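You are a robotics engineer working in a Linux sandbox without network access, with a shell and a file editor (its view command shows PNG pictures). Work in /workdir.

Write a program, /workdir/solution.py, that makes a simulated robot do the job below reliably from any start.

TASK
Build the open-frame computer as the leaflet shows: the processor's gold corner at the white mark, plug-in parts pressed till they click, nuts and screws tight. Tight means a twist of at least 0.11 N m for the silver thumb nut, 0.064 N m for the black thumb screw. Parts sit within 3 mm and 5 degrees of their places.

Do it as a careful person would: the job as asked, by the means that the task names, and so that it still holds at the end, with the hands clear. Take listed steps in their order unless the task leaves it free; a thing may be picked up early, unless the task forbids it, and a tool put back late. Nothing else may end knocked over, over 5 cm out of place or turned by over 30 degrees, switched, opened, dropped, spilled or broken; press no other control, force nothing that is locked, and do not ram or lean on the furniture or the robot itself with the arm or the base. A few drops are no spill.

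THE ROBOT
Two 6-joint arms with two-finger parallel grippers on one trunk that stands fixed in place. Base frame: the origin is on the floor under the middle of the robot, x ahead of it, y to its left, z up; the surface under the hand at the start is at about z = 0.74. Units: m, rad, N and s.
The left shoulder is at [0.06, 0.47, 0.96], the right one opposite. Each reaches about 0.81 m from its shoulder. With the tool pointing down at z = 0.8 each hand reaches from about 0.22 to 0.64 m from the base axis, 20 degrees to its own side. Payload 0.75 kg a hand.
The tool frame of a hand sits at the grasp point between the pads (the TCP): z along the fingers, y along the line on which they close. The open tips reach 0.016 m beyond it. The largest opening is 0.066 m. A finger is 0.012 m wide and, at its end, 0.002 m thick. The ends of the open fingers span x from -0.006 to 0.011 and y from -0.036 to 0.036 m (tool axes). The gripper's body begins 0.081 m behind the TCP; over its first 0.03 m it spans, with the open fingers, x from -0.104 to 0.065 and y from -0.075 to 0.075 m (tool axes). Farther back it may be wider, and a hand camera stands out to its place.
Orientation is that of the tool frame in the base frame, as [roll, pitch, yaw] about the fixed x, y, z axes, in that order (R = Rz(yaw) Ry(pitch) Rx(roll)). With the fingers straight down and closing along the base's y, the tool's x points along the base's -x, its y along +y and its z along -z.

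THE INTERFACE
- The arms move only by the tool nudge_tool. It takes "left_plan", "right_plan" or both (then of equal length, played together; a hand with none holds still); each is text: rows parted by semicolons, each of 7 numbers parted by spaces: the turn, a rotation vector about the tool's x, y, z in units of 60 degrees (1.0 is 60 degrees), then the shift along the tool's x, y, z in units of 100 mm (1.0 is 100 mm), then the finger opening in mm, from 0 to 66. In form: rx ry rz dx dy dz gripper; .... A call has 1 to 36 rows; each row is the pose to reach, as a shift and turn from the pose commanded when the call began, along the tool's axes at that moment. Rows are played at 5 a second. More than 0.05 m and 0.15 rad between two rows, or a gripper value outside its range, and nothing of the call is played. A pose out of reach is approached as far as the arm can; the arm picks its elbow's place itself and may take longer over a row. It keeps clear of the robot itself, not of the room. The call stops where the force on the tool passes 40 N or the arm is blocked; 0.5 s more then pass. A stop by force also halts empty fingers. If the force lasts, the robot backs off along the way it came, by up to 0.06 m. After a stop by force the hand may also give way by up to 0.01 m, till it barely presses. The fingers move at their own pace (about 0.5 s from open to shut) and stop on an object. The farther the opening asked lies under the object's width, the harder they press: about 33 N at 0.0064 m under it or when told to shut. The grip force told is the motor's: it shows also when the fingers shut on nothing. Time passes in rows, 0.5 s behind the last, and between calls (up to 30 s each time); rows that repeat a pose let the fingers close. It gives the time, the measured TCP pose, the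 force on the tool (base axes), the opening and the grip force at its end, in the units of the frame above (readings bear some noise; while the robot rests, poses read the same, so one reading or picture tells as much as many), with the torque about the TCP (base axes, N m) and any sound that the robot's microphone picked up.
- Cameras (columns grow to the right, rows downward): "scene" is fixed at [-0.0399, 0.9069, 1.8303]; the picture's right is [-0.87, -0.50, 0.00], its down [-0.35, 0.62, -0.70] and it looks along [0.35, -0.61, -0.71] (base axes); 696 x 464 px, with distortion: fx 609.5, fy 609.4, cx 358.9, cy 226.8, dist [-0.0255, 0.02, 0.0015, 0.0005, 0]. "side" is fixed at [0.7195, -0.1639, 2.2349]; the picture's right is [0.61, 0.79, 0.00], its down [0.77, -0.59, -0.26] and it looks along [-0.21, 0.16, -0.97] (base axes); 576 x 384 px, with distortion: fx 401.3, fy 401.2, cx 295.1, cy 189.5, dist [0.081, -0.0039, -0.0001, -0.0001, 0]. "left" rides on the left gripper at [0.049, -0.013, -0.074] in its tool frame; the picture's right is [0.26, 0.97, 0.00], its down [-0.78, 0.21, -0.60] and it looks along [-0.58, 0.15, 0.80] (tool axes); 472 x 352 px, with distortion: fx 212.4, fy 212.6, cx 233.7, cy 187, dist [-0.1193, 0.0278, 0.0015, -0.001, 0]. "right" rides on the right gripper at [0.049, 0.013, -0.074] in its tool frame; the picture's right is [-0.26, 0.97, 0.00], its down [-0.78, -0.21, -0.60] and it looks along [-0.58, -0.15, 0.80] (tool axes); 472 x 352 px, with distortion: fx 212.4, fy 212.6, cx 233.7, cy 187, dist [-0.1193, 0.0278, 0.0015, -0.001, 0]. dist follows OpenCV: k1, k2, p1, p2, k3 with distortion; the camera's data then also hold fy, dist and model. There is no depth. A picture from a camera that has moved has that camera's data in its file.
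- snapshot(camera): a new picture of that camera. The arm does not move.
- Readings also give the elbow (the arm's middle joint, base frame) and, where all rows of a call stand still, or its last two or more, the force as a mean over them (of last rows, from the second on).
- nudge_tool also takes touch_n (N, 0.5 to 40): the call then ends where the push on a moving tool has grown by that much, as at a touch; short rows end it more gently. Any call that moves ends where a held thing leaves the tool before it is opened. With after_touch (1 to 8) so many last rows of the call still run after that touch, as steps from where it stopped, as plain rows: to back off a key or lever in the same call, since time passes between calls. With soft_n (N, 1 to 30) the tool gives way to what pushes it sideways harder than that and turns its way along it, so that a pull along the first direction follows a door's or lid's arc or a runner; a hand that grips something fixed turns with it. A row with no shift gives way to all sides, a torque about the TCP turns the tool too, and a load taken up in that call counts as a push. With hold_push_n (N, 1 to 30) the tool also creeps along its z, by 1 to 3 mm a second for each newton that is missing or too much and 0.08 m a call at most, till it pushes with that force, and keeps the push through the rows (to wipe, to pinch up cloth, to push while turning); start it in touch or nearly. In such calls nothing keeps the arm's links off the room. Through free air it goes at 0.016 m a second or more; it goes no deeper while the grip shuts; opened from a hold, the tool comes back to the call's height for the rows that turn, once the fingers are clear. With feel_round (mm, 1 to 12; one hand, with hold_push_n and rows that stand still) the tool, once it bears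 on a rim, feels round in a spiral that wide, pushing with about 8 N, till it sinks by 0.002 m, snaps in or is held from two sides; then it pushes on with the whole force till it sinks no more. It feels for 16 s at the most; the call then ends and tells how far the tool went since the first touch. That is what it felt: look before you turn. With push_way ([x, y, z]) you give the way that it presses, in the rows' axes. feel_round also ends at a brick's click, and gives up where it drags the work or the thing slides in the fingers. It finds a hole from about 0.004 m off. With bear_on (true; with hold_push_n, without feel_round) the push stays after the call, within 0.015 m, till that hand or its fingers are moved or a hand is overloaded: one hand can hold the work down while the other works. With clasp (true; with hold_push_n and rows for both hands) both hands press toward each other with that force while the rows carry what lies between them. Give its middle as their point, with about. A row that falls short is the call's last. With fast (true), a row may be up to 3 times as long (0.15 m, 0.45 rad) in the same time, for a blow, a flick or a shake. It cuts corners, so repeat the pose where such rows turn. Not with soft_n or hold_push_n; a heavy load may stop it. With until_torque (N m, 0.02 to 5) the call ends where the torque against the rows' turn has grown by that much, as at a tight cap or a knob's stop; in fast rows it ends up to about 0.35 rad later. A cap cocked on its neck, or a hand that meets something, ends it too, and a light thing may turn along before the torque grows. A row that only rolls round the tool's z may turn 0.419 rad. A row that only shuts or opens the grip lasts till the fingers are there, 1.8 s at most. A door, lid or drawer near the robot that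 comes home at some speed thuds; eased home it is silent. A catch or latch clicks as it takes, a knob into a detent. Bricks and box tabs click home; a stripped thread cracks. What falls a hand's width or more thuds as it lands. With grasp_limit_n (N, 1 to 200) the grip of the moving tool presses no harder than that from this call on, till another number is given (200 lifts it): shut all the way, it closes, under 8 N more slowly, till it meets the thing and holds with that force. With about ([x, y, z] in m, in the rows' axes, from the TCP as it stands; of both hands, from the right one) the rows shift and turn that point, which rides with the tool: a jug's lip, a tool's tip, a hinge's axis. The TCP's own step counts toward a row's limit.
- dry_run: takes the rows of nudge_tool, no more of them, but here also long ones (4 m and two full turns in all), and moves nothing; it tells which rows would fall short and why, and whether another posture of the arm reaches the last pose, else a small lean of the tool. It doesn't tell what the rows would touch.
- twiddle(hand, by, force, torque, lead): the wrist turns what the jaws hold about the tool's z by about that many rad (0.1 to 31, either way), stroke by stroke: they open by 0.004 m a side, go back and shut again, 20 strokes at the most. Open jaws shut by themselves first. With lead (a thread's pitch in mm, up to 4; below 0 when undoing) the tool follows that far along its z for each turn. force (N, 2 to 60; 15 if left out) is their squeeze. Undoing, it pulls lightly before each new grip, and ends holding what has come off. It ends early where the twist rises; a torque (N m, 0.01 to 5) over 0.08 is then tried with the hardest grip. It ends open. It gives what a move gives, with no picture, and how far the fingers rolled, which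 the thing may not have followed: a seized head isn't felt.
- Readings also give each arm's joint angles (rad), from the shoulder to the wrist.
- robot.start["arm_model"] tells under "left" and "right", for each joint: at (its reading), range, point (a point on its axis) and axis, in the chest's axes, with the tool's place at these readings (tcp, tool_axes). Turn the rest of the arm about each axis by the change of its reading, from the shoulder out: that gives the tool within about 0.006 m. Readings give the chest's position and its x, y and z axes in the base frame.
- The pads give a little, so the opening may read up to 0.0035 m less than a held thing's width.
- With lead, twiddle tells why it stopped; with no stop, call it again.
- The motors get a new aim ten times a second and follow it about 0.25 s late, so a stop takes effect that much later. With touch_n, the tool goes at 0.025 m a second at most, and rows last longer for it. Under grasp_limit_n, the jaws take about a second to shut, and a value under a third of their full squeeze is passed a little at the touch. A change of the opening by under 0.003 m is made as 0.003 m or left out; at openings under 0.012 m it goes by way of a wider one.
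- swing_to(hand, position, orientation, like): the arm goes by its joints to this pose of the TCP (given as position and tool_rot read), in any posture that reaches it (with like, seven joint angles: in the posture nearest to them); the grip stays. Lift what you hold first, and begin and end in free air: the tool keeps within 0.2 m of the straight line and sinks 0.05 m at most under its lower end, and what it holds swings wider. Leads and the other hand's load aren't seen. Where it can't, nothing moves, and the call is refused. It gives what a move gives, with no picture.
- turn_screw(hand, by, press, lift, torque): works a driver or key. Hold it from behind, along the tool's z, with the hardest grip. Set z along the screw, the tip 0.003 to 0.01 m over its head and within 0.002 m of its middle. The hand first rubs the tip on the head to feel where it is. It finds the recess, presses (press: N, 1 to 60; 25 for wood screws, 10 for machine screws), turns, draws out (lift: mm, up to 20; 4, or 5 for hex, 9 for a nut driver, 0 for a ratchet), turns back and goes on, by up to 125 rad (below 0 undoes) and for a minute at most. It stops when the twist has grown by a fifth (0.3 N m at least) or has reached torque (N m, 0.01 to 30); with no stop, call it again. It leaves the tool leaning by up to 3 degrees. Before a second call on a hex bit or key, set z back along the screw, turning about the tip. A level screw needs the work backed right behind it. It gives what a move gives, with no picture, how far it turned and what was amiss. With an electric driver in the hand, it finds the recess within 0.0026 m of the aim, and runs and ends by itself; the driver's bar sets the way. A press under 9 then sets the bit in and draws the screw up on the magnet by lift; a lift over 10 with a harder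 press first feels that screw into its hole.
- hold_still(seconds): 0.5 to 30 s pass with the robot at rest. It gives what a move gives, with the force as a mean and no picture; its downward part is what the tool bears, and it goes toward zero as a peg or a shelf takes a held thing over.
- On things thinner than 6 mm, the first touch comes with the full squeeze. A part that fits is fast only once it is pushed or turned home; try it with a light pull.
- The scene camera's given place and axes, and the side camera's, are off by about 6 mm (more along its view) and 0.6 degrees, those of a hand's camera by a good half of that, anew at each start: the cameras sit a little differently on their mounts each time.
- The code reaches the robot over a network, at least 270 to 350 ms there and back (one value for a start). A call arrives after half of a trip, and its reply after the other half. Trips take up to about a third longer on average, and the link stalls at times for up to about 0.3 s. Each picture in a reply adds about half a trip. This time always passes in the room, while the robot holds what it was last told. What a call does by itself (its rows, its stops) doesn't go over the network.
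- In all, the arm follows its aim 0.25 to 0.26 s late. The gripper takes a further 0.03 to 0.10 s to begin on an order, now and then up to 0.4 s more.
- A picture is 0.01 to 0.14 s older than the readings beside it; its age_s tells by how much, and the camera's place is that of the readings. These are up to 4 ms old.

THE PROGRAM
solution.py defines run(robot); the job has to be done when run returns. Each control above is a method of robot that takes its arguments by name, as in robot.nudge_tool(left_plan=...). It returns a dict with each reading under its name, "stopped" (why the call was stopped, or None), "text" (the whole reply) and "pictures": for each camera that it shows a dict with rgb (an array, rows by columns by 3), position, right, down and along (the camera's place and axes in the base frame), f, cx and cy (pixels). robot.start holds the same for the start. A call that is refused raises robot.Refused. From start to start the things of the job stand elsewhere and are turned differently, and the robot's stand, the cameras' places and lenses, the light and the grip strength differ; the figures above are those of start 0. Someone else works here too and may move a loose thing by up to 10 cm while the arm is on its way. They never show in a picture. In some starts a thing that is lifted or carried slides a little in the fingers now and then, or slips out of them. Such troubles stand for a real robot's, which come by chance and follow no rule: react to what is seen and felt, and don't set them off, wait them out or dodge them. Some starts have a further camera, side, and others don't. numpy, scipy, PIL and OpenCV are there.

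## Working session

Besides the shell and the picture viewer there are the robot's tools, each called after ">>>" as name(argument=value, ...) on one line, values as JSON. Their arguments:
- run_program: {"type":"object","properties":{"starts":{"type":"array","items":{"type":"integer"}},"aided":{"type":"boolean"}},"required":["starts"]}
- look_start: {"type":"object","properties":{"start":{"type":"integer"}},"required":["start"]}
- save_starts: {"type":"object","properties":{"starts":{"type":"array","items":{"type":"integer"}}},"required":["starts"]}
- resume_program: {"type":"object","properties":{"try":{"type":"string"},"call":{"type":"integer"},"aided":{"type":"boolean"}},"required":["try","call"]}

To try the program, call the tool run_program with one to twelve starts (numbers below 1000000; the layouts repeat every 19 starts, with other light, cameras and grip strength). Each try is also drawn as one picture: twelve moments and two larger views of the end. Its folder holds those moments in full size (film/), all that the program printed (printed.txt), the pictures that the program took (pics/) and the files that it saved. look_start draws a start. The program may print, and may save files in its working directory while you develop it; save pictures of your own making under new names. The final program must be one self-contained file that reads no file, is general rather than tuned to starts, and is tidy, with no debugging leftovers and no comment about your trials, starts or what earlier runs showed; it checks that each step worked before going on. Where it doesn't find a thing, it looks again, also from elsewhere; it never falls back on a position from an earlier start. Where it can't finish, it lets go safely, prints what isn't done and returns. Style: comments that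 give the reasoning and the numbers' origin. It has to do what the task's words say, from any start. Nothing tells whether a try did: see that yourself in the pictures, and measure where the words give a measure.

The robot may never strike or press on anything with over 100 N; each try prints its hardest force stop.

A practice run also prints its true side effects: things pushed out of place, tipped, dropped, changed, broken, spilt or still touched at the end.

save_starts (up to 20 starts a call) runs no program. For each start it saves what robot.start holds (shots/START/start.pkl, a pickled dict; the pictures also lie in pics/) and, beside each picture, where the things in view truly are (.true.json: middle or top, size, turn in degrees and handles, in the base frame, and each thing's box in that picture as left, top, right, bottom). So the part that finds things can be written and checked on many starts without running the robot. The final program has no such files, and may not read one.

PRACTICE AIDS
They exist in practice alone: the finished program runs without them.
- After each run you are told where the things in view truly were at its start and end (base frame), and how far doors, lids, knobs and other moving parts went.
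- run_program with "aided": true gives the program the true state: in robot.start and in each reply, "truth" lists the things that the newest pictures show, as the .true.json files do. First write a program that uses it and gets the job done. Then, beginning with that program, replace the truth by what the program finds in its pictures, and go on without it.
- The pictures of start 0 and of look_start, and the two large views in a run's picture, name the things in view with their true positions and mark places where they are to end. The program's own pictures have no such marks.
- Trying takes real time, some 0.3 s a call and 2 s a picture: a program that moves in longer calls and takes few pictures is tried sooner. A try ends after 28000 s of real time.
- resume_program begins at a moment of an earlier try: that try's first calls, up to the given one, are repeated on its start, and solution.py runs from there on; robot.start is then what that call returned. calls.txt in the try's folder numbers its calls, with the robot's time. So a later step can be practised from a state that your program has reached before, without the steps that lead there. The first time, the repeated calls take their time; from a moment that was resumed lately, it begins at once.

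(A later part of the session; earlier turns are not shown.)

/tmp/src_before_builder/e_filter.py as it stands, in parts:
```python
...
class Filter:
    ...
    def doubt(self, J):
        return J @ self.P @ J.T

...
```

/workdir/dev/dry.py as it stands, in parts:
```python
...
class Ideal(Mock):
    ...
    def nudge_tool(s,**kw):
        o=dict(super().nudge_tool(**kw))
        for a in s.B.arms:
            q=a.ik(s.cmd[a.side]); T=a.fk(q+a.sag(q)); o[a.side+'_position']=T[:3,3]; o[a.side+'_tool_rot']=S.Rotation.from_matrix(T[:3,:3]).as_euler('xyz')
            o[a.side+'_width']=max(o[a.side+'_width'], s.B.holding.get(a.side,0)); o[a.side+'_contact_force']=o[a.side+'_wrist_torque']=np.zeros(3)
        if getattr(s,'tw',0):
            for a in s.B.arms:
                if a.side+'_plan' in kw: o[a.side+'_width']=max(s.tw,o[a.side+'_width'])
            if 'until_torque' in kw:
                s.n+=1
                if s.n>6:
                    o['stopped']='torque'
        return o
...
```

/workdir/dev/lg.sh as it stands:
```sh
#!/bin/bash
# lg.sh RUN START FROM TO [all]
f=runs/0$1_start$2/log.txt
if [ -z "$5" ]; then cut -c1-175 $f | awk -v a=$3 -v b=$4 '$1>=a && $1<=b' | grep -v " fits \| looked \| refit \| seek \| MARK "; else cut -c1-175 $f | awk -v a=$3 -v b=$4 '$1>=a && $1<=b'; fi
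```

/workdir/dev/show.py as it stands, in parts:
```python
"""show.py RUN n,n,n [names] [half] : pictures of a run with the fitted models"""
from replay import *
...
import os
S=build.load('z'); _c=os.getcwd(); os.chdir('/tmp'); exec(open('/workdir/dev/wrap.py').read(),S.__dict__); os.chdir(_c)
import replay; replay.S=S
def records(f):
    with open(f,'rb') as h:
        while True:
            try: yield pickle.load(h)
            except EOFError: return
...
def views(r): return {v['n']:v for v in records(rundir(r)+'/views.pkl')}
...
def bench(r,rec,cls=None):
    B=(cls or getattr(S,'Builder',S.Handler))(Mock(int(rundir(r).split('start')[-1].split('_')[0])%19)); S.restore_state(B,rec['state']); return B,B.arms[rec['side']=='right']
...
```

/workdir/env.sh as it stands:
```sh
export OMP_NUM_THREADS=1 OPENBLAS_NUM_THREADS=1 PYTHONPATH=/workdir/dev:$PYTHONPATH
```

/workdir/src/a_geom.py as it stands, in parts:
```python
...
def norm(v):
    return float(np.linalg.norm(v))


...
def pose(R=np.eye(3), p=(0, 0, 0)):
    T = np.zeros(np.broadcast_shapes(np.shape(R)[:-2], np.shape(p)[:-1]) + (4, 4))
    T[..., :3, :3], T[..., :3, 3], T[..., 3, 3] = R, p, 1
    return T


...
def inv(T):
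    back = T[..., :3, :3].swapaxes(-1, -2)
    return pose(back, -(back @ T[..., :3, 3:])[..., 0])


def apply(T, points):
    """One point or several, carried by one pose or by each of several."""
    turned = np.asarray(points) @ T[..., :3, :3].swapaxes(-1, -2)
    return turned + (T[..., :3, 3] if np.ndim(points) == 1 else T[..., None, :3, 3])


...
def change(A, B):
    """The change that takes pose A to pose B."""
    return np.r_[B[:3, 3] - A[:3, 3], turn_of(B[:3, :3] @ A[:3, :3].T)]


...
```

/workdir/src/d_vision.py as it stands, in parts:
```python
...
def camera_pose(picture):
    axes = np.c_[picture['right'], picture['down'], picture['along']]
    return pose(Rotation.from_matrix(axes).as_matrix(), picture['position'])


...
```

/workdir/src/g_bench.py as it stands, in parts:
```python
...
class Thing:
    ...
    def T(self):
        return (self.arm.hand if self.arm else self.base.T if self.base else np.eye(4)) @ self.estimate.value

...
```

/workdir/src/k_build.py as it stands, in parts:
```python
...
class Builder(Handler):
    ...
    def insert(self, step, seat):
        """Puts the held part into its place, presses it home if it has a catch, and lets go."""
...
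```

```bash
cd /workdir; dev/lg.sh 30 183 40 204 all | grep -v "press \|MARK\|TOOK" | cut -c1-130 | head -130
```

```text
43 151 refit frame 0.0896 557 0.324 [9.6 23.6 2.5]
44 151 looked [[0.1 46.8] [0.5 98.2]]
44 151 over [-4.5 -3.1 30.2] [-0.284 -0.511 -0.514] [0.4 0.3 -3] 32.8
46 156 fits [[0.7 99.5]]
46 156 settle [2.2 0.9 -2.8] [0.112 -0.214 0.139]
48 160 fits [[0.5 108.9]]
48 160 settle [-1 -0.2 0.6] [-0.065 -0.036 -0.188]
49 160 refit frame 0.0794 533 0.444 [7.1 19.8 5.3]
49 160 looked [[0.1 52.8]]
49 160 hover [-4.4 -14.6 9] [0.044 0.043 0.396] [-1.8 3.3 -0.1] 32.8
51 164 refit frame 0.0916 504 0.454 [-6.3 -15 -0.4]
51 164 fits [[0.6 115.5]]
51 164 settle [-4.5 -14.7 6] [0.356 -0.212 0.517]
53 168 fits [[0.5 109.3]]
53 168 settle [-2.5 -1.3 -5.3] [0.084 -0.144 -0.394]
55 172 fits [[0.6 113.5]]
55 172 settle [-1.9 -3 1.5] [-0.182 -0.193 -0.113]
56 175 down [-1.3 3 1.3] [0.555 0.351 0.168] [-4.4 6.7 1.6] 32.8
57 180 ring [-0 0.7 -1] [0.321 0.297 0.12] [-6.8 10.6 -0.1] 32.8
58 180 refit frame 0.192 465 0.439 [0.1 13.2 -0.2]
59 180 refit frame 0.109 472 0.443 [-6.1 -13 -0.4]
59 180 looked [[0.2 37.9] [0.5 116.4]]
59 180 seen [-0.346 0.392 -0.166] [1.8 0.1 0.2] [-6.8 10.6 -0.1] 32.8
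60 185 slid [-0.056 -0.439 -0.428] [0.032 0.01 0.022] [4.1 -7.4 2.4] 32.8
61 185 refit frame 0.0698 506 0.449 [4.8 10.2 -0.4]
62 185 refit frame 0.1 480 0.447 [-6.2 -9.5 -0.2]
62 185 looked [[0.2 38.1] [0.5 110]]
62 185 home? [-0.079 -0.546 -0.185] [1.3 0 -0] [4.1 -7.4 2.4] 32.8
66 194 refit frame 0.0931 573 0.44 [3.9 8.7 -0.4]
67 194 refit frame 0.172 562 0.514 [-6.1 -6.4 -0.8]
67 194 looked [[0.4 57.5] [0.5 147.6]]
67 194 let go [0.1 0.1 2.3] [3.6 1.1 -0.7]
67 194    truth processor 194 [0.355 -0.012 0.763] -90 0 [0.761 0.766]
67 194    truth processor 194 [0.355 -0.012 0.763] -90 0 [0.761 0.766]
67 194 TROUBLE processor the processor does not sit in its place
75 218 refit frame 0.256 711 0.593 [7 0.2 -0]
75 218 refit left tray 0.259 89.3 0.345 [7 4.6 -1.8]
77 223 again 0.35/1.35 0.54/1.78 0.59/1.83
79 227 refit frame 0.185 606 0.533 [5.1 -0 0.2]
79 227 gold [0.131 0.134 0.258 0.176]
81 234 gold [0.326 0.466 0.718 0.486]
83 239 refit frame 0.209 655 0.467 [-4.8 1.5 -2.1]
83 239 refit left tray 0.204 97 0.38 [1 5.3 0.1]
83 239 gold [0.7 0.6 1 0.6]
83 239 LEG processor right 2.26 True [-0.153 0.001 -0.988] [0.132 0 -0.991] [0.352 -0.013 0.761] [0.002 0.002 1] True 
85 247 confirm processor 0.557
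87 252 fits [[0.5 156.9]]
87 252 settle [0.7 0.4 -1.5] [-0.157 0.043 0.186]
89 255 fits [[0.5 156.1]]
89 255 settle [-2 -1 -6.1] [-0.26 0.003 -0.153]
90 258 settle [-2 -1 -5.9] [-0.486 0.235 -0.015]
91 260 settle [-2.1 -1 -5.8] [-0.656 0.296 0.174]
92 262 blocked [-2.1 -1 -5.8] [-2.2 -3.9 9.3]
93 264 TROUBLE processor something is in the way of the hand
103 288 refit frame 0.265 698 0.576 [0.1 6.2 0.2]
105 294 again 0.56/1.99 0.67/2.19 0.66/2.13
107 298 gold [0.778 0.173 0.239 0.175]
109 300 gold [0.798 0.166 0.21 0.159]
110 302 STEP socket frame
110 302 LEG socket frame right 1.84 True [-0.01 -0.001 -1] [0.002 0.002 -1] [0.355 -0.013 0.764] [0.002 0.002 1] True 
112 311 confirm socket frame 0.39
114 315 fits [[0.4 291.7]]
114 315 settle [3.6 4.7 6.2] [0.8 -0.6 0.06]
116 318 fits [[0.4 302.6]]
116 318 settle [0.8 -0.3 3.1] [0.112 -0.215 -0.168]
117 322 blocked [-0.2 -1.1 -5.4] [-9.8 -6.8 13.5]
118 323 TROUBLE socket frame something is in the way of the hand
127 337 refit frame 0.0916 303 0.561 [0.3 -8.8 -0.2]
127 337 again 0.64/2.50 0.64/2.50
127 337 LEG socket frame right 2.85 True [0.009 -0.381 -0.925] [0.007 0.385 -0.923] [0.354 -0.021 0.764] [-0.002 -0.003 1] True 
129 343 refit right tray 0.239 170 0.54 [0.3 -4 0.3]
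129 343 confirm socket frame 0.508
131 347 fits [[0.5 288.2]]
131 347 settle [-0.461 -0.966 0.12] [-0.014 -0.183 -0.089]
133 351 fits [[0.4 318.4]]
133 351 settle [0.8 -0.6 -2] [-0.305 -0.033 -0.281]
134 354 shut 53 54
136 356 lifted 53 [-0.6 0.9 2.3 -0.3 0.6 0.4]
140 371 refit frame 0.276 597 0.562 [-0 6.5 0]
141 371 looked [[0.7 155.3] [0.6 342.3]]
141 371 over [1.2 -7.6 36.6] [0.189 -0.439 0.017] [-4.5 -5.7 -2.2] 53
143 376 fits [[0.5 342.3]]
143 376 settle [-0.8 2 2.8] [-0.306 0.083 0.319]
144 379 settle [1.3 -1 2.8] [0.229 -0.277 -0.103]
145 381 settle [-0.1 0.1 2.7] [0.405 0.06 -0.077]
146 381 looked [[0.6 144.4]]
146 381 hover [-0.3 -0.5 16.4] [-1 -0 0.1] [2.5 3.4 -3.2] 53
147 385 down [-0.6 -1.7 10.3] [-0.418 -0.058 0.04] [1.5 3.6 -0.3] 53
148 390 ring [-0.7 -1.6 3.8] [-0.394 0.114 0.062] [0.5 1.6 -3.3] 53
149 395 ring [-0.291 -0.64 0.784] [-0.508 0.217 0.048] [2.6 3.7 2.1] 53
151 395 looked [[0.6 116.5] [0.4 335.3]]
151 395 seen [-0.8 -0.4 1.5] [0.313 0.308 0.132] [2.6 3.7 2.1] 53
152 399 slid [-0.8 -1.2 1.4] [-0.162 -0.087 0.194] [-3.9 -4.2 1.8] 53
154 399 looked [[0.6 134.7] [0.4 331.3]]
154 399 home? [-0.9 -1.1 1.6] [-0.612 0.096 0.188] [-3.9 -4.2 1.8] 53
159 406 looked [[0.7 149.6] [0.4 277.5]]
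159 406 let go [-0.5 -1 -0.1] [0.295 0.47 0.167]
159 406    truth red socket frame 406 [0.354 -0.013 0.767] 90 0 [0.764 0.77]
159 406    truth red socket frame 406 [0.354 -0.013 0.767] 90 0 [0.764 0.77]
160 409 STEP nut 1
167 427 refit right tray 0.208 161 0.618 [-0.1 5.3 -0.4]
167 427 marks n1.10@269,-274 n1.00@300,-230 s0.58@294,-333 s0.51@339,-179 s0.42@272,-366 s0.27@206,-285 n-0.04@254,-402 n-0.04@252
169 433 inspect nut 1 0.994 0.773 [268.8 -275.1 753.8] [0 0 1]
171 438 inspect nut 1 1.21 0.874 [269.5 -275.1 753.8] [0 0 1]
171 438 as other 0.288
171 438 LEG nut 1 right 1.08 True [-0.121 -0.022 -0.992] [-0.062 0.117 -0.991] [0.352 -0.059 0.775] [0.004 -0.001 1] True 
173 444 confirm nut 1 1.33
175 448 fits [[0.6 38.6]]
175 448 settle [1.4 2.5 -1.5] [0.335 -0.279 -0.176]
176 452 settle [-0.288 0.72 0.496] [0.125 -0.129 0.177]
177 454 blocked [-0.6 0.5 -4.8] [-5.3 -5.6 13.1]
178 455 TROUBLE nut 1 something is in the way of the hand
188 475 marks n0.88@300,-228 n0.59@269,-272 s0.45@273,-357 s0.45@201,-316 n0.43@207,-202 s0.38@200,-292 s0.37@292,-332 s0.23@195,-
190 481 inspect nut 1 1.2 0.876 [298.9 -232.1 755] [0.195 0.195 0.961]
192 487 inspect nut 1 0.805 0.498 [299.6 -230 754] [0 0 1]
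192 487 as other 0.178
192 487 LEG nut 1 right 0.927 True [0.048 -0.092 -0.995] [-0.062 0.117 -0.991] [0.352 -0.06 0.775] [0.004 -0.003 1] True 
194 493 confirm nut 1 1.07
196 497 fits [[0.7 38.4]]
196 497 settle [0.7 -0.5 -1] [-0.378 -0.059 0.013]
198 501 fits [[0.7 40.7]]
198 501 settle [-0.3 -0.9 -3.3] [-0.157 0.159 -0.326]
199 504 blocked [-0.6 -0.9 -3.2] [-2.6 -2.2 12.6]
201 506 shut 16.3 17.4
203 508 lifted 16.3 [0.5 0.9 4.1 -0.3 0.6 0]
```

```bash
cd /workdir; . ./env.sh; dev/lg.sh 30 183 0 43 all | cut -c1-150; cat src/e_filter.py | sed -n 1,61p; cd dev; cat > /tmp/f.py <<'EOF'
import sys; sys.path.insert(0,'/workdir/dev')
from show import *
np.set_printoptions(suppress=True,precision=1,linewidth=200)
r=sys.argv[1]; V=views(r); ns=sorted(V)
for n in [min(ns,key=lambda k:abs(k-int(x))) for x in sys.argv[2].split(',')]:
    B,arm=bench(r,V[n]); a=B.arms[sys.argv[3]=='r']; m0=S.inv(S.pose(S.Rotation.from_euler('xyz',B.link.start[a.side+'_tool_rot']).as_matrix(),B.link.start[a.side+'_position']))@S.camera_pose(B.link.start['pictures'][a.side])
    print(n,arm.side[0],'offs',np.degrees(a.offsets.value),'sd',np.degrees(np.sqrt(np.diag(B.belief.doubt(a.offsets.J)))),'mount',S.change(m0,a.mount.value)/np.repeat([1e-3,S.DEG],3),'frame',B.things['frame'].T[:3,3]*1e3,'rt',B.things['right tray'].T[:3,3]*1e3)
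EOF
timeout 200 python3 /tmp/f.py 30_183 2,5,7,9,11,13,15,17,21,43,67,110,200,400,1100,1300,1600 r
```

```text
13 39 seek graphics card 0 0.428 0.298 0 [0.56 -0.248 0.785] [-0.732 0.009 0.682]
15 60 seek graphics card 1 0.465 0.286 1 [0.559 -0.242 0.786] [-0.723 0.013 0.691]
15 60 seek cooler 0 0.49 0.296 0 [0.576 0.384 0.779] [0.885 -0.082 -0.458]
17 74 seek cooler 1 0.51 0.313 1 [0.575 0.384 0.78] [0.884 -0.069 -0.462]
23 95 refit frame 0.177 564 0.53 [-0.8 -10.4 -2.6]
23 95 marks n0.94@299,-228 n0.74@270,-272 s0.38@274,-363 s0.38@202,-291 n0.31@208,-214 s0.18@295,-336 n0.00@282,-421 n0.00@349,-407 n0.00@291,-407
24 102 MARK surveyed
24 102 not found []
24 102 STEP processor
26 107 gold [1.5 0.1 0.2 0.2]
26 107 LEG processor left 2.46 True [-0.002 -0.123 -0.992] [0.001 -0.13 -0.992] [0.351 -0.016 0.761] [0.002 0.001 1] True 
28 112 confirm processor 0.503
30 116 fits [[0.5 165.7]]
30 116 settle [0.8 -1.9 0.9] [-0.099 -0.306 -0.204]
32 120 fits [[0.5 170.7]]
32 120 settle [-0.1 1.4 -0.3] [0.256 0.325 0.337]
33 122 settle [-0.1 -1.1 0.4] [-0.28 0.13 -0.095]
34 124 lid? 32.8 [286.4 375.1 758.2]
37 130 shut 32.8 34.2
39 132 lifted 32.8 [1.6 -0.1 -1.3 -0.5 -0.1 0.1]
43 151 refit frame 0.0896 557 0.324 [9.6 23.6 2.5]


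# ----------------------------------------------------------------------------------------------
# One Kalman filter holds all that is uncertain: the arms' errors, the cameras' mounts and the
# things' poses. Errors that a part and its place share then cancel when the two are compared.
# ----------------------------------------------------------------------------------------------

REST = spread(0.8, 0.25)  # the part of a hand's error that its joints' steady offsets leave over
FIT = spread(0.15, 0.15)  # what the shapes' own errors add to every fit


class Estimate:
    """A pose or six plain numbers, with its rows in the filter."""

    def __init__(self, value, first, size):
        self.value, self.rows = value, slice(first, first + 6)
        self.J = np.eye(size)[self.rows]


class Filter:
    SIZE = 6 * 26

    def __init__(self):
        self.estimates, self.P = [], np.zeros((self.SIZE, self.SIZE))

    def new(self, value, cov):
        estimate = Estimate(value, 6 * len(self.estimates), self.SIZE)
        self.estimates.append(estimate)
        self.loosen(estimate, cov)
        return estimate

    def loosen(self, estimate, cov):
        self.P[estimate.rows, estimate.rows] += cov

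    def redefine(self, estimate, value, J, cov):
        """Gives an estimate a new value, whose error is J times the old errors plus fresh noise."""
        rows = J @ self.P
        own = rows @ J.T + cov
        self.P[estimate.rows], self.P[:, estimate.rows] = rows, rows.T
        self.P[estimate.rows, estimate.rows] = own
        estimate.value = value

    def saved(self):
        return self.P.copy(), [e.value for e in self.estimates]

    def restore(self, saved):
        self.P = saved[0].copy()
        for e, value in zip(self.estimates, saved[1]):
            e.value = value

    def doubt(self, J):
        return J @ self.P @ J.T

    def update(self, J, cov, d, info):
        """Something that depends on the errors by J, and had covariance cov, was corrected by d with this information."""
        gain = self.P @ J.T @ np.linalg.inv(cov)
        self.P -= gain @ (cov - np.linalg.inv(np.linalg.inv(cov) + info)) @ gain.T
        self.P = (self.P + self.P.T) / 2
        step = gain @ d
        for e in self.estimates:
            e.value = e.value + step[e.rows] if e.value.ndim == 1 else changed(e.value, step[e.rows])
3 l offs [0. 0. 0. 0. 0. 0.] sd [1.2 1.2 1.2 2.5 1.8 2.5] mount [-1.5 -0.2  2.4 -0.1  0.   0. ] frame [0. 0. 0.] rt [0. 0. 0.]
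5 l offs [0. 0. 0. 0. 0. 0.] sd [1.2 1.2 1.2 2.5 1.8 2.5] mount [-1.5 -0.2  2.4 -0.1  0.   0. ] frame [341.1 -18.1 740. ] rt [0. 0. 0.]
7 l offs [0. 0. 0. 0. 0. 0.] sd [1.2 1.2 1.2 2.5 1.8 2.5] mount [-1.5 -0.2  2.4 -0.1  0.   0. ] frame [341.7 -19.8 740. ] rt [0. 0. 0.]
9 r offs [ 0. -0. -0.  0. -0.  0.] sd [1.2 1.2 1.2 2.5 1.8 2.5] mount [-2.1  3.3  4.2 -0.1  0.   0.8] frame [346.2 -19.2 740. ] rt [0. 0. 0.]
11 r offs [-1.  -1.6  0.2 -0.7  3.2 -0.2] sd [0.4 0.7 0.9 0.5 0.6 0.7] mount [-2.   3.6  4.2  0.  -0.2  1.3] frame [353.1 -13.9 740.1] rt [0. 0. 0.]
13 r offs [-1.  -2.1  1.3 -0.1  2.5 -0.5] sd [0.3 0.6 0.8 0.3 0.5 0.5] mount [-2.1  3.7  4.2  0.1 -0.1  1.3] frame [350.3 -14.7 740.1] rt [0. 0. 0.]
15 r offs [-0.7 -1.6 -0.  -0.7  3.  -0.3] sd [0.2 0.4 0.5 0.3 0.3 0.3] mount [-2.   3.8  3.9  0.2 -0.1  1.3] frame [353.  -13.6 740.3] rt [ 411.9 -309.4  739.6]
17 l offs [-0.3 -1.6  0.  -0.8  2.7  0. ] sd [0.2 0.3 0.4 0.2 0.3 0.3] mount [-2.   3.9  3.8  0.3 -0.1  1.3] frame [353.  -13.2 740.2] rt [ 410.6 -304.8  739.6]
21 r offs [-0.1 -1.3 -0.4 -0.9  2.7  0.3] sd [0.2 0.3 0.4 0.2 0.3 0.3] mount [-2.   3.9  3.8  0.4 -0.1  1.3] frame [353.4 -11.1 740.3] rt [ 410.7 -302.5  739.6]
43 r offs [-0.3 -0.9 -1.  -1.   3.   0.4] sd [0.2 0.2 0.3 0.1 0.2 0.3] mount [-1.8  3.4  3.3  0.3 -0.1  1.2] frame [351.6 -15.9 739.9] rt [ 411.1 -303.1  740. ]
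67 l offs [-0.4 -1.4  0.  -0.8  2.2  0.3] sd [0.1 0.2 0.2 0.1 0.1 0.3] mount [-1.8  3.3  2.9  0.4  0.1  1.1] frame [356.3  -8.  740. ] rt [ 409.7 -305.1  739.8]
109 r offs [-0.4 -1.4  0.2 -0.8  2.2  0.7] sd [0.1 0.1 0.2 0.1 0.1 0.2] mount [-1.1  2.7  2.3  0.3  0.   1. ] frame [354.6 -13.1 740.1] rt [ 409.2 -304.9  739.5]
198 r offs [-0.3 -1.2  0.1 -0.7  2.1  1. ] sd [0.1 0.1 0.1 0.1 0.1 0.2] mount [-0.4  1.7  0.7  0.1 -0.1  0.6] frame [352.8 -15.7 740. ] rt [ 408.8 -304.8  739. ]
400 r offs [-0.2 -1.1  0.  -0.7  2.1  1.1] sd [0.1 0.1 0.1 0.1 0.1 0.2] mount [ 0.2  1.3 -0.   0.1 -0.1  0.5] frame [352.4 -15.5 739.9] rt [ 408.9 -303.9  739. ]
1099 r offs [-0.2 -0.6 -0.1 -0.7  1.8  1.6] sd [0.  0.1 0.1 0.  0.1 0.2] mount [ 1.   0.5 -3.2  0.  -0.1 -0.1] frame [352.5 -16.9 739.9] rt [ 409.1 -296.9  738.7]
1299 r offs [-0.2 -0.4 -0.3 -0.7  1.8  1.6] sd [0.  0.  0.1 0.  0.  0.2] mount [ 1.4  0.2 -4.4  0.  -0.1 -0.2] frame [350.7 -15.7 739.9] rt [ 403.7 -308.6  738.6]
1601 r offs [-0.2 -0.3 -0.3 -0.7  1.8  1.8] sd [0.  0.  0.  0.  0.  0.2] mount [ 1.6  0.  -5.5 -0.  -0.1 -0.4] frame [350.2 -16.1 740.1] rt [ 405.2 -306.8  738.8]
```

```bash
cd /workdir; . ./env.sh; cd dev; cat > /tmp/f2.py <<'EOF'
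import sys; sys.path.insert(0,'/workdir/dev')
from show import *
import re
np.set_printoptions(suppress=True,precision=1,linewidth=200)
for d in sorted(glob.glob(f'/workdir/runs/{sys.argv[1]}_start*')):
    vals=[(v['n'],v['state']['belief'][1][:6]) for v in records(d+'/views.pkl')]
    L=open(d+'/log.txt').read()
    rf=[(m[0],float(m[1]),np.array([float(x) for x in m[2].split()])) for m in re.findall(r'refit (frame|\w+ tray) \S+ \S+ (\S+) \[(.*)\]',L)]
    big=lambda k:sum(1 for a,q,s in rf if a==k and q>.42 and S.norm(s)>4)
    a=[v for n,v in vals if n>=14][0]; out=[]
    for k in (2,5):
        tip=np.array([S.apply(S.inv(v[k]),S.TIP)-S.apply(S.inv(a[k]),S.TIP) for n,v in vals if n>=14])@a[k][:3,:3].T*1e3
        out.append(f'{tip[len(tip)//8]} {tip[-1]}')
    print(d[-3:],'refits',big('frame'),big('left tray'),big('right tray'),'tip drift L',out[0],'R',out[1])
EOF
timeout 280 python3 /tmp/f2.py 030; sed -n 1,400p /workdir/src/d_vision.py | awk '/^class Edges/,/^class Evidence/'
```

```text
171 refits 0 0 1 tip drift L [ 0.1  0.  -0. ] [ 0.3 -0.1 -0.2] R [ 0. -0.  0.] [ 0.2 -0.1 -0.2]
172 refits 0 0 0 tip drift L [-0.  0. -0.] [0.1 0.  0.3] R [ 0.1 -0.   0.1] [ 0.3 -0.   0.1]
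173 refits 0 2 2 tip drift L [ 0.1 -0.1 -0.1] [ 0.2  0.  -0.2] R [0.  0.  0.1] [ 0.2 -0.  -0.3]
176 refits 0 0 4 tip drift L [0.1 0.  0. ] [ 0.3 -0.  -0.1] R [-0.  -0.2  0.1] [ 0.  -0.2  0.3]
178 refits 0 1 0 tip drift L [-0. -0.  0.] [ 0.3 -0.2  0.1] R [ 0.1 -0.1  0.2] [ 0.3 -0.2  0.2]
180 refits 0 0 1 tip drift L [ 0.1 -0.1  0.1] [ 0.2 -0.2  0.7] R [ 0.2  0.1 -0.1] [ 0.2 -0.1 -0.1]
181 refits 0 1 0 tip drift L [0.2 0.1 0.3] [0.2 0.1 0.5] R [ 0.1 -0.   0. ] [0.4 0.  0.1]
183 refits 18 5 6 tip drift L [ 0.3 -0.2 -0.1] [ 0.5 -0.1  0.2] R [-1.4  1.5  3.2] [-3.3  2.1  9.8]
184 refits 0 0 1 tip drift L [-0.  -0.   0.1] [ 0.2 -0.1  0.3] R [ 0.1 -0.1  0. ] [0.3 0.  0.4]
185 refits 0 1 2 tip drift L [-0.1  0.   0.1] [-0.1 -0.   0.4] R [ 0.  -0.2  0. ] [ 0.1 -0.3  0.4]
188 refits 0 2 1 tip drift L [0. 0. 0.] [0.1 0.  0.3] R [ 0.2 -0.1 -0.1] [ 0.5 -0.2 -0.1]
189 refits 0 1 0 tip drift L [0.2 0.1 0.1] [0.2 0.1 0.2] R [ 0.1 -0.1  0. ] [ 0.4 -0.2 -0.3]
class Edges:
    """The visible edge points of one thing, each with how well the picture fits at offsets across it."""
    HALF, RANGE = 6, 16  # samples on each side: of the expected profile, of the search

    def __init__(self, view, name, T, step, most=700):
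        shape = view.scene[name][0]
        scene = {**view.scene, name: (shape, T)}
        self.step = step
        facing = np.einsum('nkd,nd->nk', shape.edge_faces, apply(inv(T), view.T[:3, 3]) - shape.edge_point) > 0
        sharp = (shape.edge_faces[:, 0] * shape.edge_faces[:, 1]).sum(1) < 0.85
        k = np.nonzero(np.where(sharp, facing.any(1), facing[:, 0] != facing[:, 1]))[0]
        points = apply(T, shape.edge_point[k])
        pixels, depth = view.project(points)
        along = view.project(points + shape.edge_step[k] @ T[:3, :3].T)[0] - pixels
        length = np.linalg.norm(along, axis=1) * (view.inside(pixels) & (depth > 0.02))
        pitch = max(3, 2 * step, length.sum() / (2.5 * most))
        keep = np.nonzero(shape.edge_rank[k] < length / pitch)[0]
        seen = view.cast(pixels[keep], scene)[0] > depth[keep] - 0.7 * MM
        keep = keep[seen]
        along = along[keep] / length[keep, None]
        across = along[:, ::-1] * [1, -1]

        offsets = (np.arange(2 * self.HALF) - self.HALF + 0.5) * step
        far, thing, material, normal = view.cast(pixels[keep, None] + offsets[:, None] * across[:, None], scene)
        own = thing == list(scene).index(name)
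        a, b = self.HALF - 1, self.HALF
        same = material[:, a] == material[:, b]
        real = (own[:, a] | own[:, b]) & ~(same & ((normal[:, a] * normal[:, b]).sum(1) > 0.9))
        # Where a hand passes in front, its rough outline could be taken for the thing's.
        real &= ~(~own & (material == MATERIAL['hand']) & (far < depth[keep, None] + 3 * MM)).any(1)
        keep, along, across = keep[real], along[real], across[real]
        self.index, self.pixels, self.across = k[keep], pixels[keep], across
        self.count = len(keep)
        if self.count == 0:
            return
        # An edge counts by the contrast that it should have; a faint one may show either way round.
        expected = shaded(material[real], normal[real])
        contrast = np.linalg.norm(expected[:, b] - expected[:, a], axis=1)
        self.unsure = (same | SHINY[material[:, a]] | SHINY[material[:, b]])[real]
        self.unsure |= np.abs(expected[:, b, 0] - expected[:, a, 0]) < 0.3
        self.weight = np.clip(contrast / 0.7, 0.2, 1) * np.where(same[real], 0.5, 1)
        self.match(view, along, expected)

        # Pixels across the edge for each metre that the point moves, then for each change of the pose.
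        flat = (self.pixels - view.middle) / view.f
        self.pull = np.c_[across, -(across * flat).sum(1)] @ view.T[:3, :3].T * (view.f / depth[keep, None])
        self.J = np.c_[self.pull, np.cross(points[keep] - T[:3, 3], self.pull)]

    def match(self, view, along, expected):
        """Correlates the expected change of colour across each edge with the picture's, at every offset."""
        step, reach = self.step, self.HALF + self.RANGE
        offsets = (np.arange(2 * reach) - reach + 0.5) * step
        line = self.pixels[:, None] + offsets[:, None] * self.across[:, None]
        image = cv2.GaussianBlur(view.image, (0, 0), max(0.5, 0.8 * step))
        profile = sum(cv2.remap(image, (line + along[:, None] * s * max(1, step)).astype(np.float32), None,
                                cv2.INTER_LINEAR, borderMode=cv2.BORDER_REPLICATE) for s in (-1, 0, 1)) / 3
        slope = np.lib.stride_tricks.sliding_window_view(np.diff(profile, axis=1), 2 * self.HALF - 1, axis=1)
        taps = np.arange(2 * self.HALF - 1) - self.HALF + 1
        window, blur = np.exp(-taps ** 2 / 32), max(1, 0.95 / step)
        # The cameras blur hue about twice as much as brightness.
        wanted = np.stack([gaussian_filter1d(np.diff(expected[..., c], axis=1), max(blur, width / step), axis=1, mode='constant')
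                           for c, width in enumerate((0, 1.5, 1.5))], -1)
        bump = np.exp(-taps ** 2 / (2 * blur ** 2))
        # A contrast of about 0.12 in log units is where an edge begins to stand out of the grain.
        energy = np.sqrt(np.einsum('nsct,t->ns', slope ** 2, window) + 0.12 ** 2 / (3.5 * blur))

        def matched(channels):
            pattern = wanted[..., channels]
            return (np.einsum('nsct,ntc->ns', slope[:, :, channels], pattern * window[:, None])
                    / np.sqrt(np.einsum('ntc,t->n', pattern ** 2, window) + 0.03 ** 2)[:, None])
        # Where it is unsure which side is brighter, any step of brightness will do if the hue does not speak against it.
        hue = matched(slice(1, 3))
        loose = (slope[:, :, 0] @ (bump * window)) ** 2 / (bump ** 2 @ window) + hue * np.abs(hue)
        fit = np.maximum(matched(slice(0, 3)), np.sqrt(np.maximum(loose, 0)) * self.unsure[:, None])
        self.fit = np.clip(fit / energy, 0, 1) ** 3

        # The nearest peak of the fit for each offset, to a fraction of a sample.
        f, grid = self.fit, np.arange(2 * self.RANGE + 1)
        left, mid, right = f[:, :-2], f[:, 1:-1], f[:, 2:]
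        top = (mid >= left) & (mid > right) & (mid > 0.1)
        self.peak_at = (grid[1:-1] - self.RANGE + 0.5 * (right - left) / (2 * mid - left - right + 1e-6)) * step
        self.peak = mid * top

    def score(self, changes):
        """The summed fit after each of many changes of the pose."""
        k = np.rint(changes @ self.J.T / self.step).astype(int) + self.RANGE
        inside = (k >= 0) & (k <= 2 * self.RANGE)
        return np.where(inside, self.fit[np.arange(self.count), np.clip(k, 0, 2 * self.RANGE)], 0.1) @ self.weight

    def targets(self, offsets, width):
        """For points at these offsets: the offset of the edge that each belongs to, and how sure that is."""
        vote = self.peak * np.exp(-0.5 * np.minimum(((self.peak_at - offsets[:, None]) / width) ** 2, 60))
        best = (np.arange(self.count), vote.argmax(1))
        return self.peak_at[best], vote[best] * self.weight


class Fit:
    """The pose of one thing in one view, from a guess T with covariance cov."""
    # Neighbouring edge points err alike, so each counts as if it were good to only this many pixels.
    PIXEL = 1.6

    def __init__(self, view, name, T, cov):
        self.T, self.info, self.quality, self.weight = T, np.zeros((6, 6)), 0.0, 0.0
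        prior = np.linalg.inv(cov)
        edges = Edges(view, name, T, 1.0, 300)
        if edges.count < 8:
            return
        doubt = np.sqrt(np.einsum('ni,ij,nj->n', edges.J, cov, edges.J).mean())
        steps = [s for s, least in ((3.0, 14), (2.0, 6), (1.0, 1.5)) if doubt > least] + [0.7, 0.5]
        for step in steps:
            edges = Edges(view, name, self.T, step, 400 if step >= 1 else 700)
            if edges.count < 8:
                self.T, self.info = T, np.zeros((6, 6))
                return
            so_far = change(T, self.T)
            starts = self.scatter(edges, prior, so_far) if step >= 1 else [np.zeros(6)]
            results = [self.polish(edges, prior, so_far, d) for d in starts]
            _, d, self.info, sure = max(results, key=lambda r: r[0])
            self.T = changed(self.T, d)
        self.weight = edges.weight.sum()
        self.quality = sure.sum() / self.weight

    @staticmethod
    def scatter(edges, prior, so_far):
        """Random changes within the prior and the edges' search range; the best are starts for polishing."""
        cov = np.linalg.inv(prior + edges.J.T @ edges.J / edges.count / (0.3 * edges.RANGE * edges.step) ** 2)
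        root = np.linalg.cholesky(cov)
        best = np.zeros((1, 6))
        for size in (1.2, 0.5, 0.25):
            tries = np.vstack([best, best[RANDOM.integers(len(best), size=700)]
                               + RANDOM.normal(size=(700, 6)) @ root.T * size])
            merit = edges.score(tries) - np.einsum('ni,ij,nj->n', tries + so_far, prior, tries + so_far)
            best = tries[np.argsort(-merit)[:12]]
        return [np.zeros(6), *best[:9:3]]

    def polish(self, edges, prior, so_far, d):
        for width in np.array([2.5, 2, 1.6, 1.4, 1.2, 1.2]) * max(edges.step, 0.7):
            target, sure = edges.targets(edges.J @ d, width)
            weighted = edges.J.T * sure / (self.PIXEL * max(edges.step, 1)) ** 2
            info = weighted @ edges.J
            d = np.linalg.solve(info + prior, weighted @ target - prior @ so_far)
        return sure.sum() - (d + so_far) @ prior @ (d + so_far), d, info, sure


# ----------------------------------------------------------------------------------------------
# Finding a thing whose pose is not known: by how well its colours explain the pictures.
# ----------------------------------------------------------------------------------------------

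class Evidence:
```

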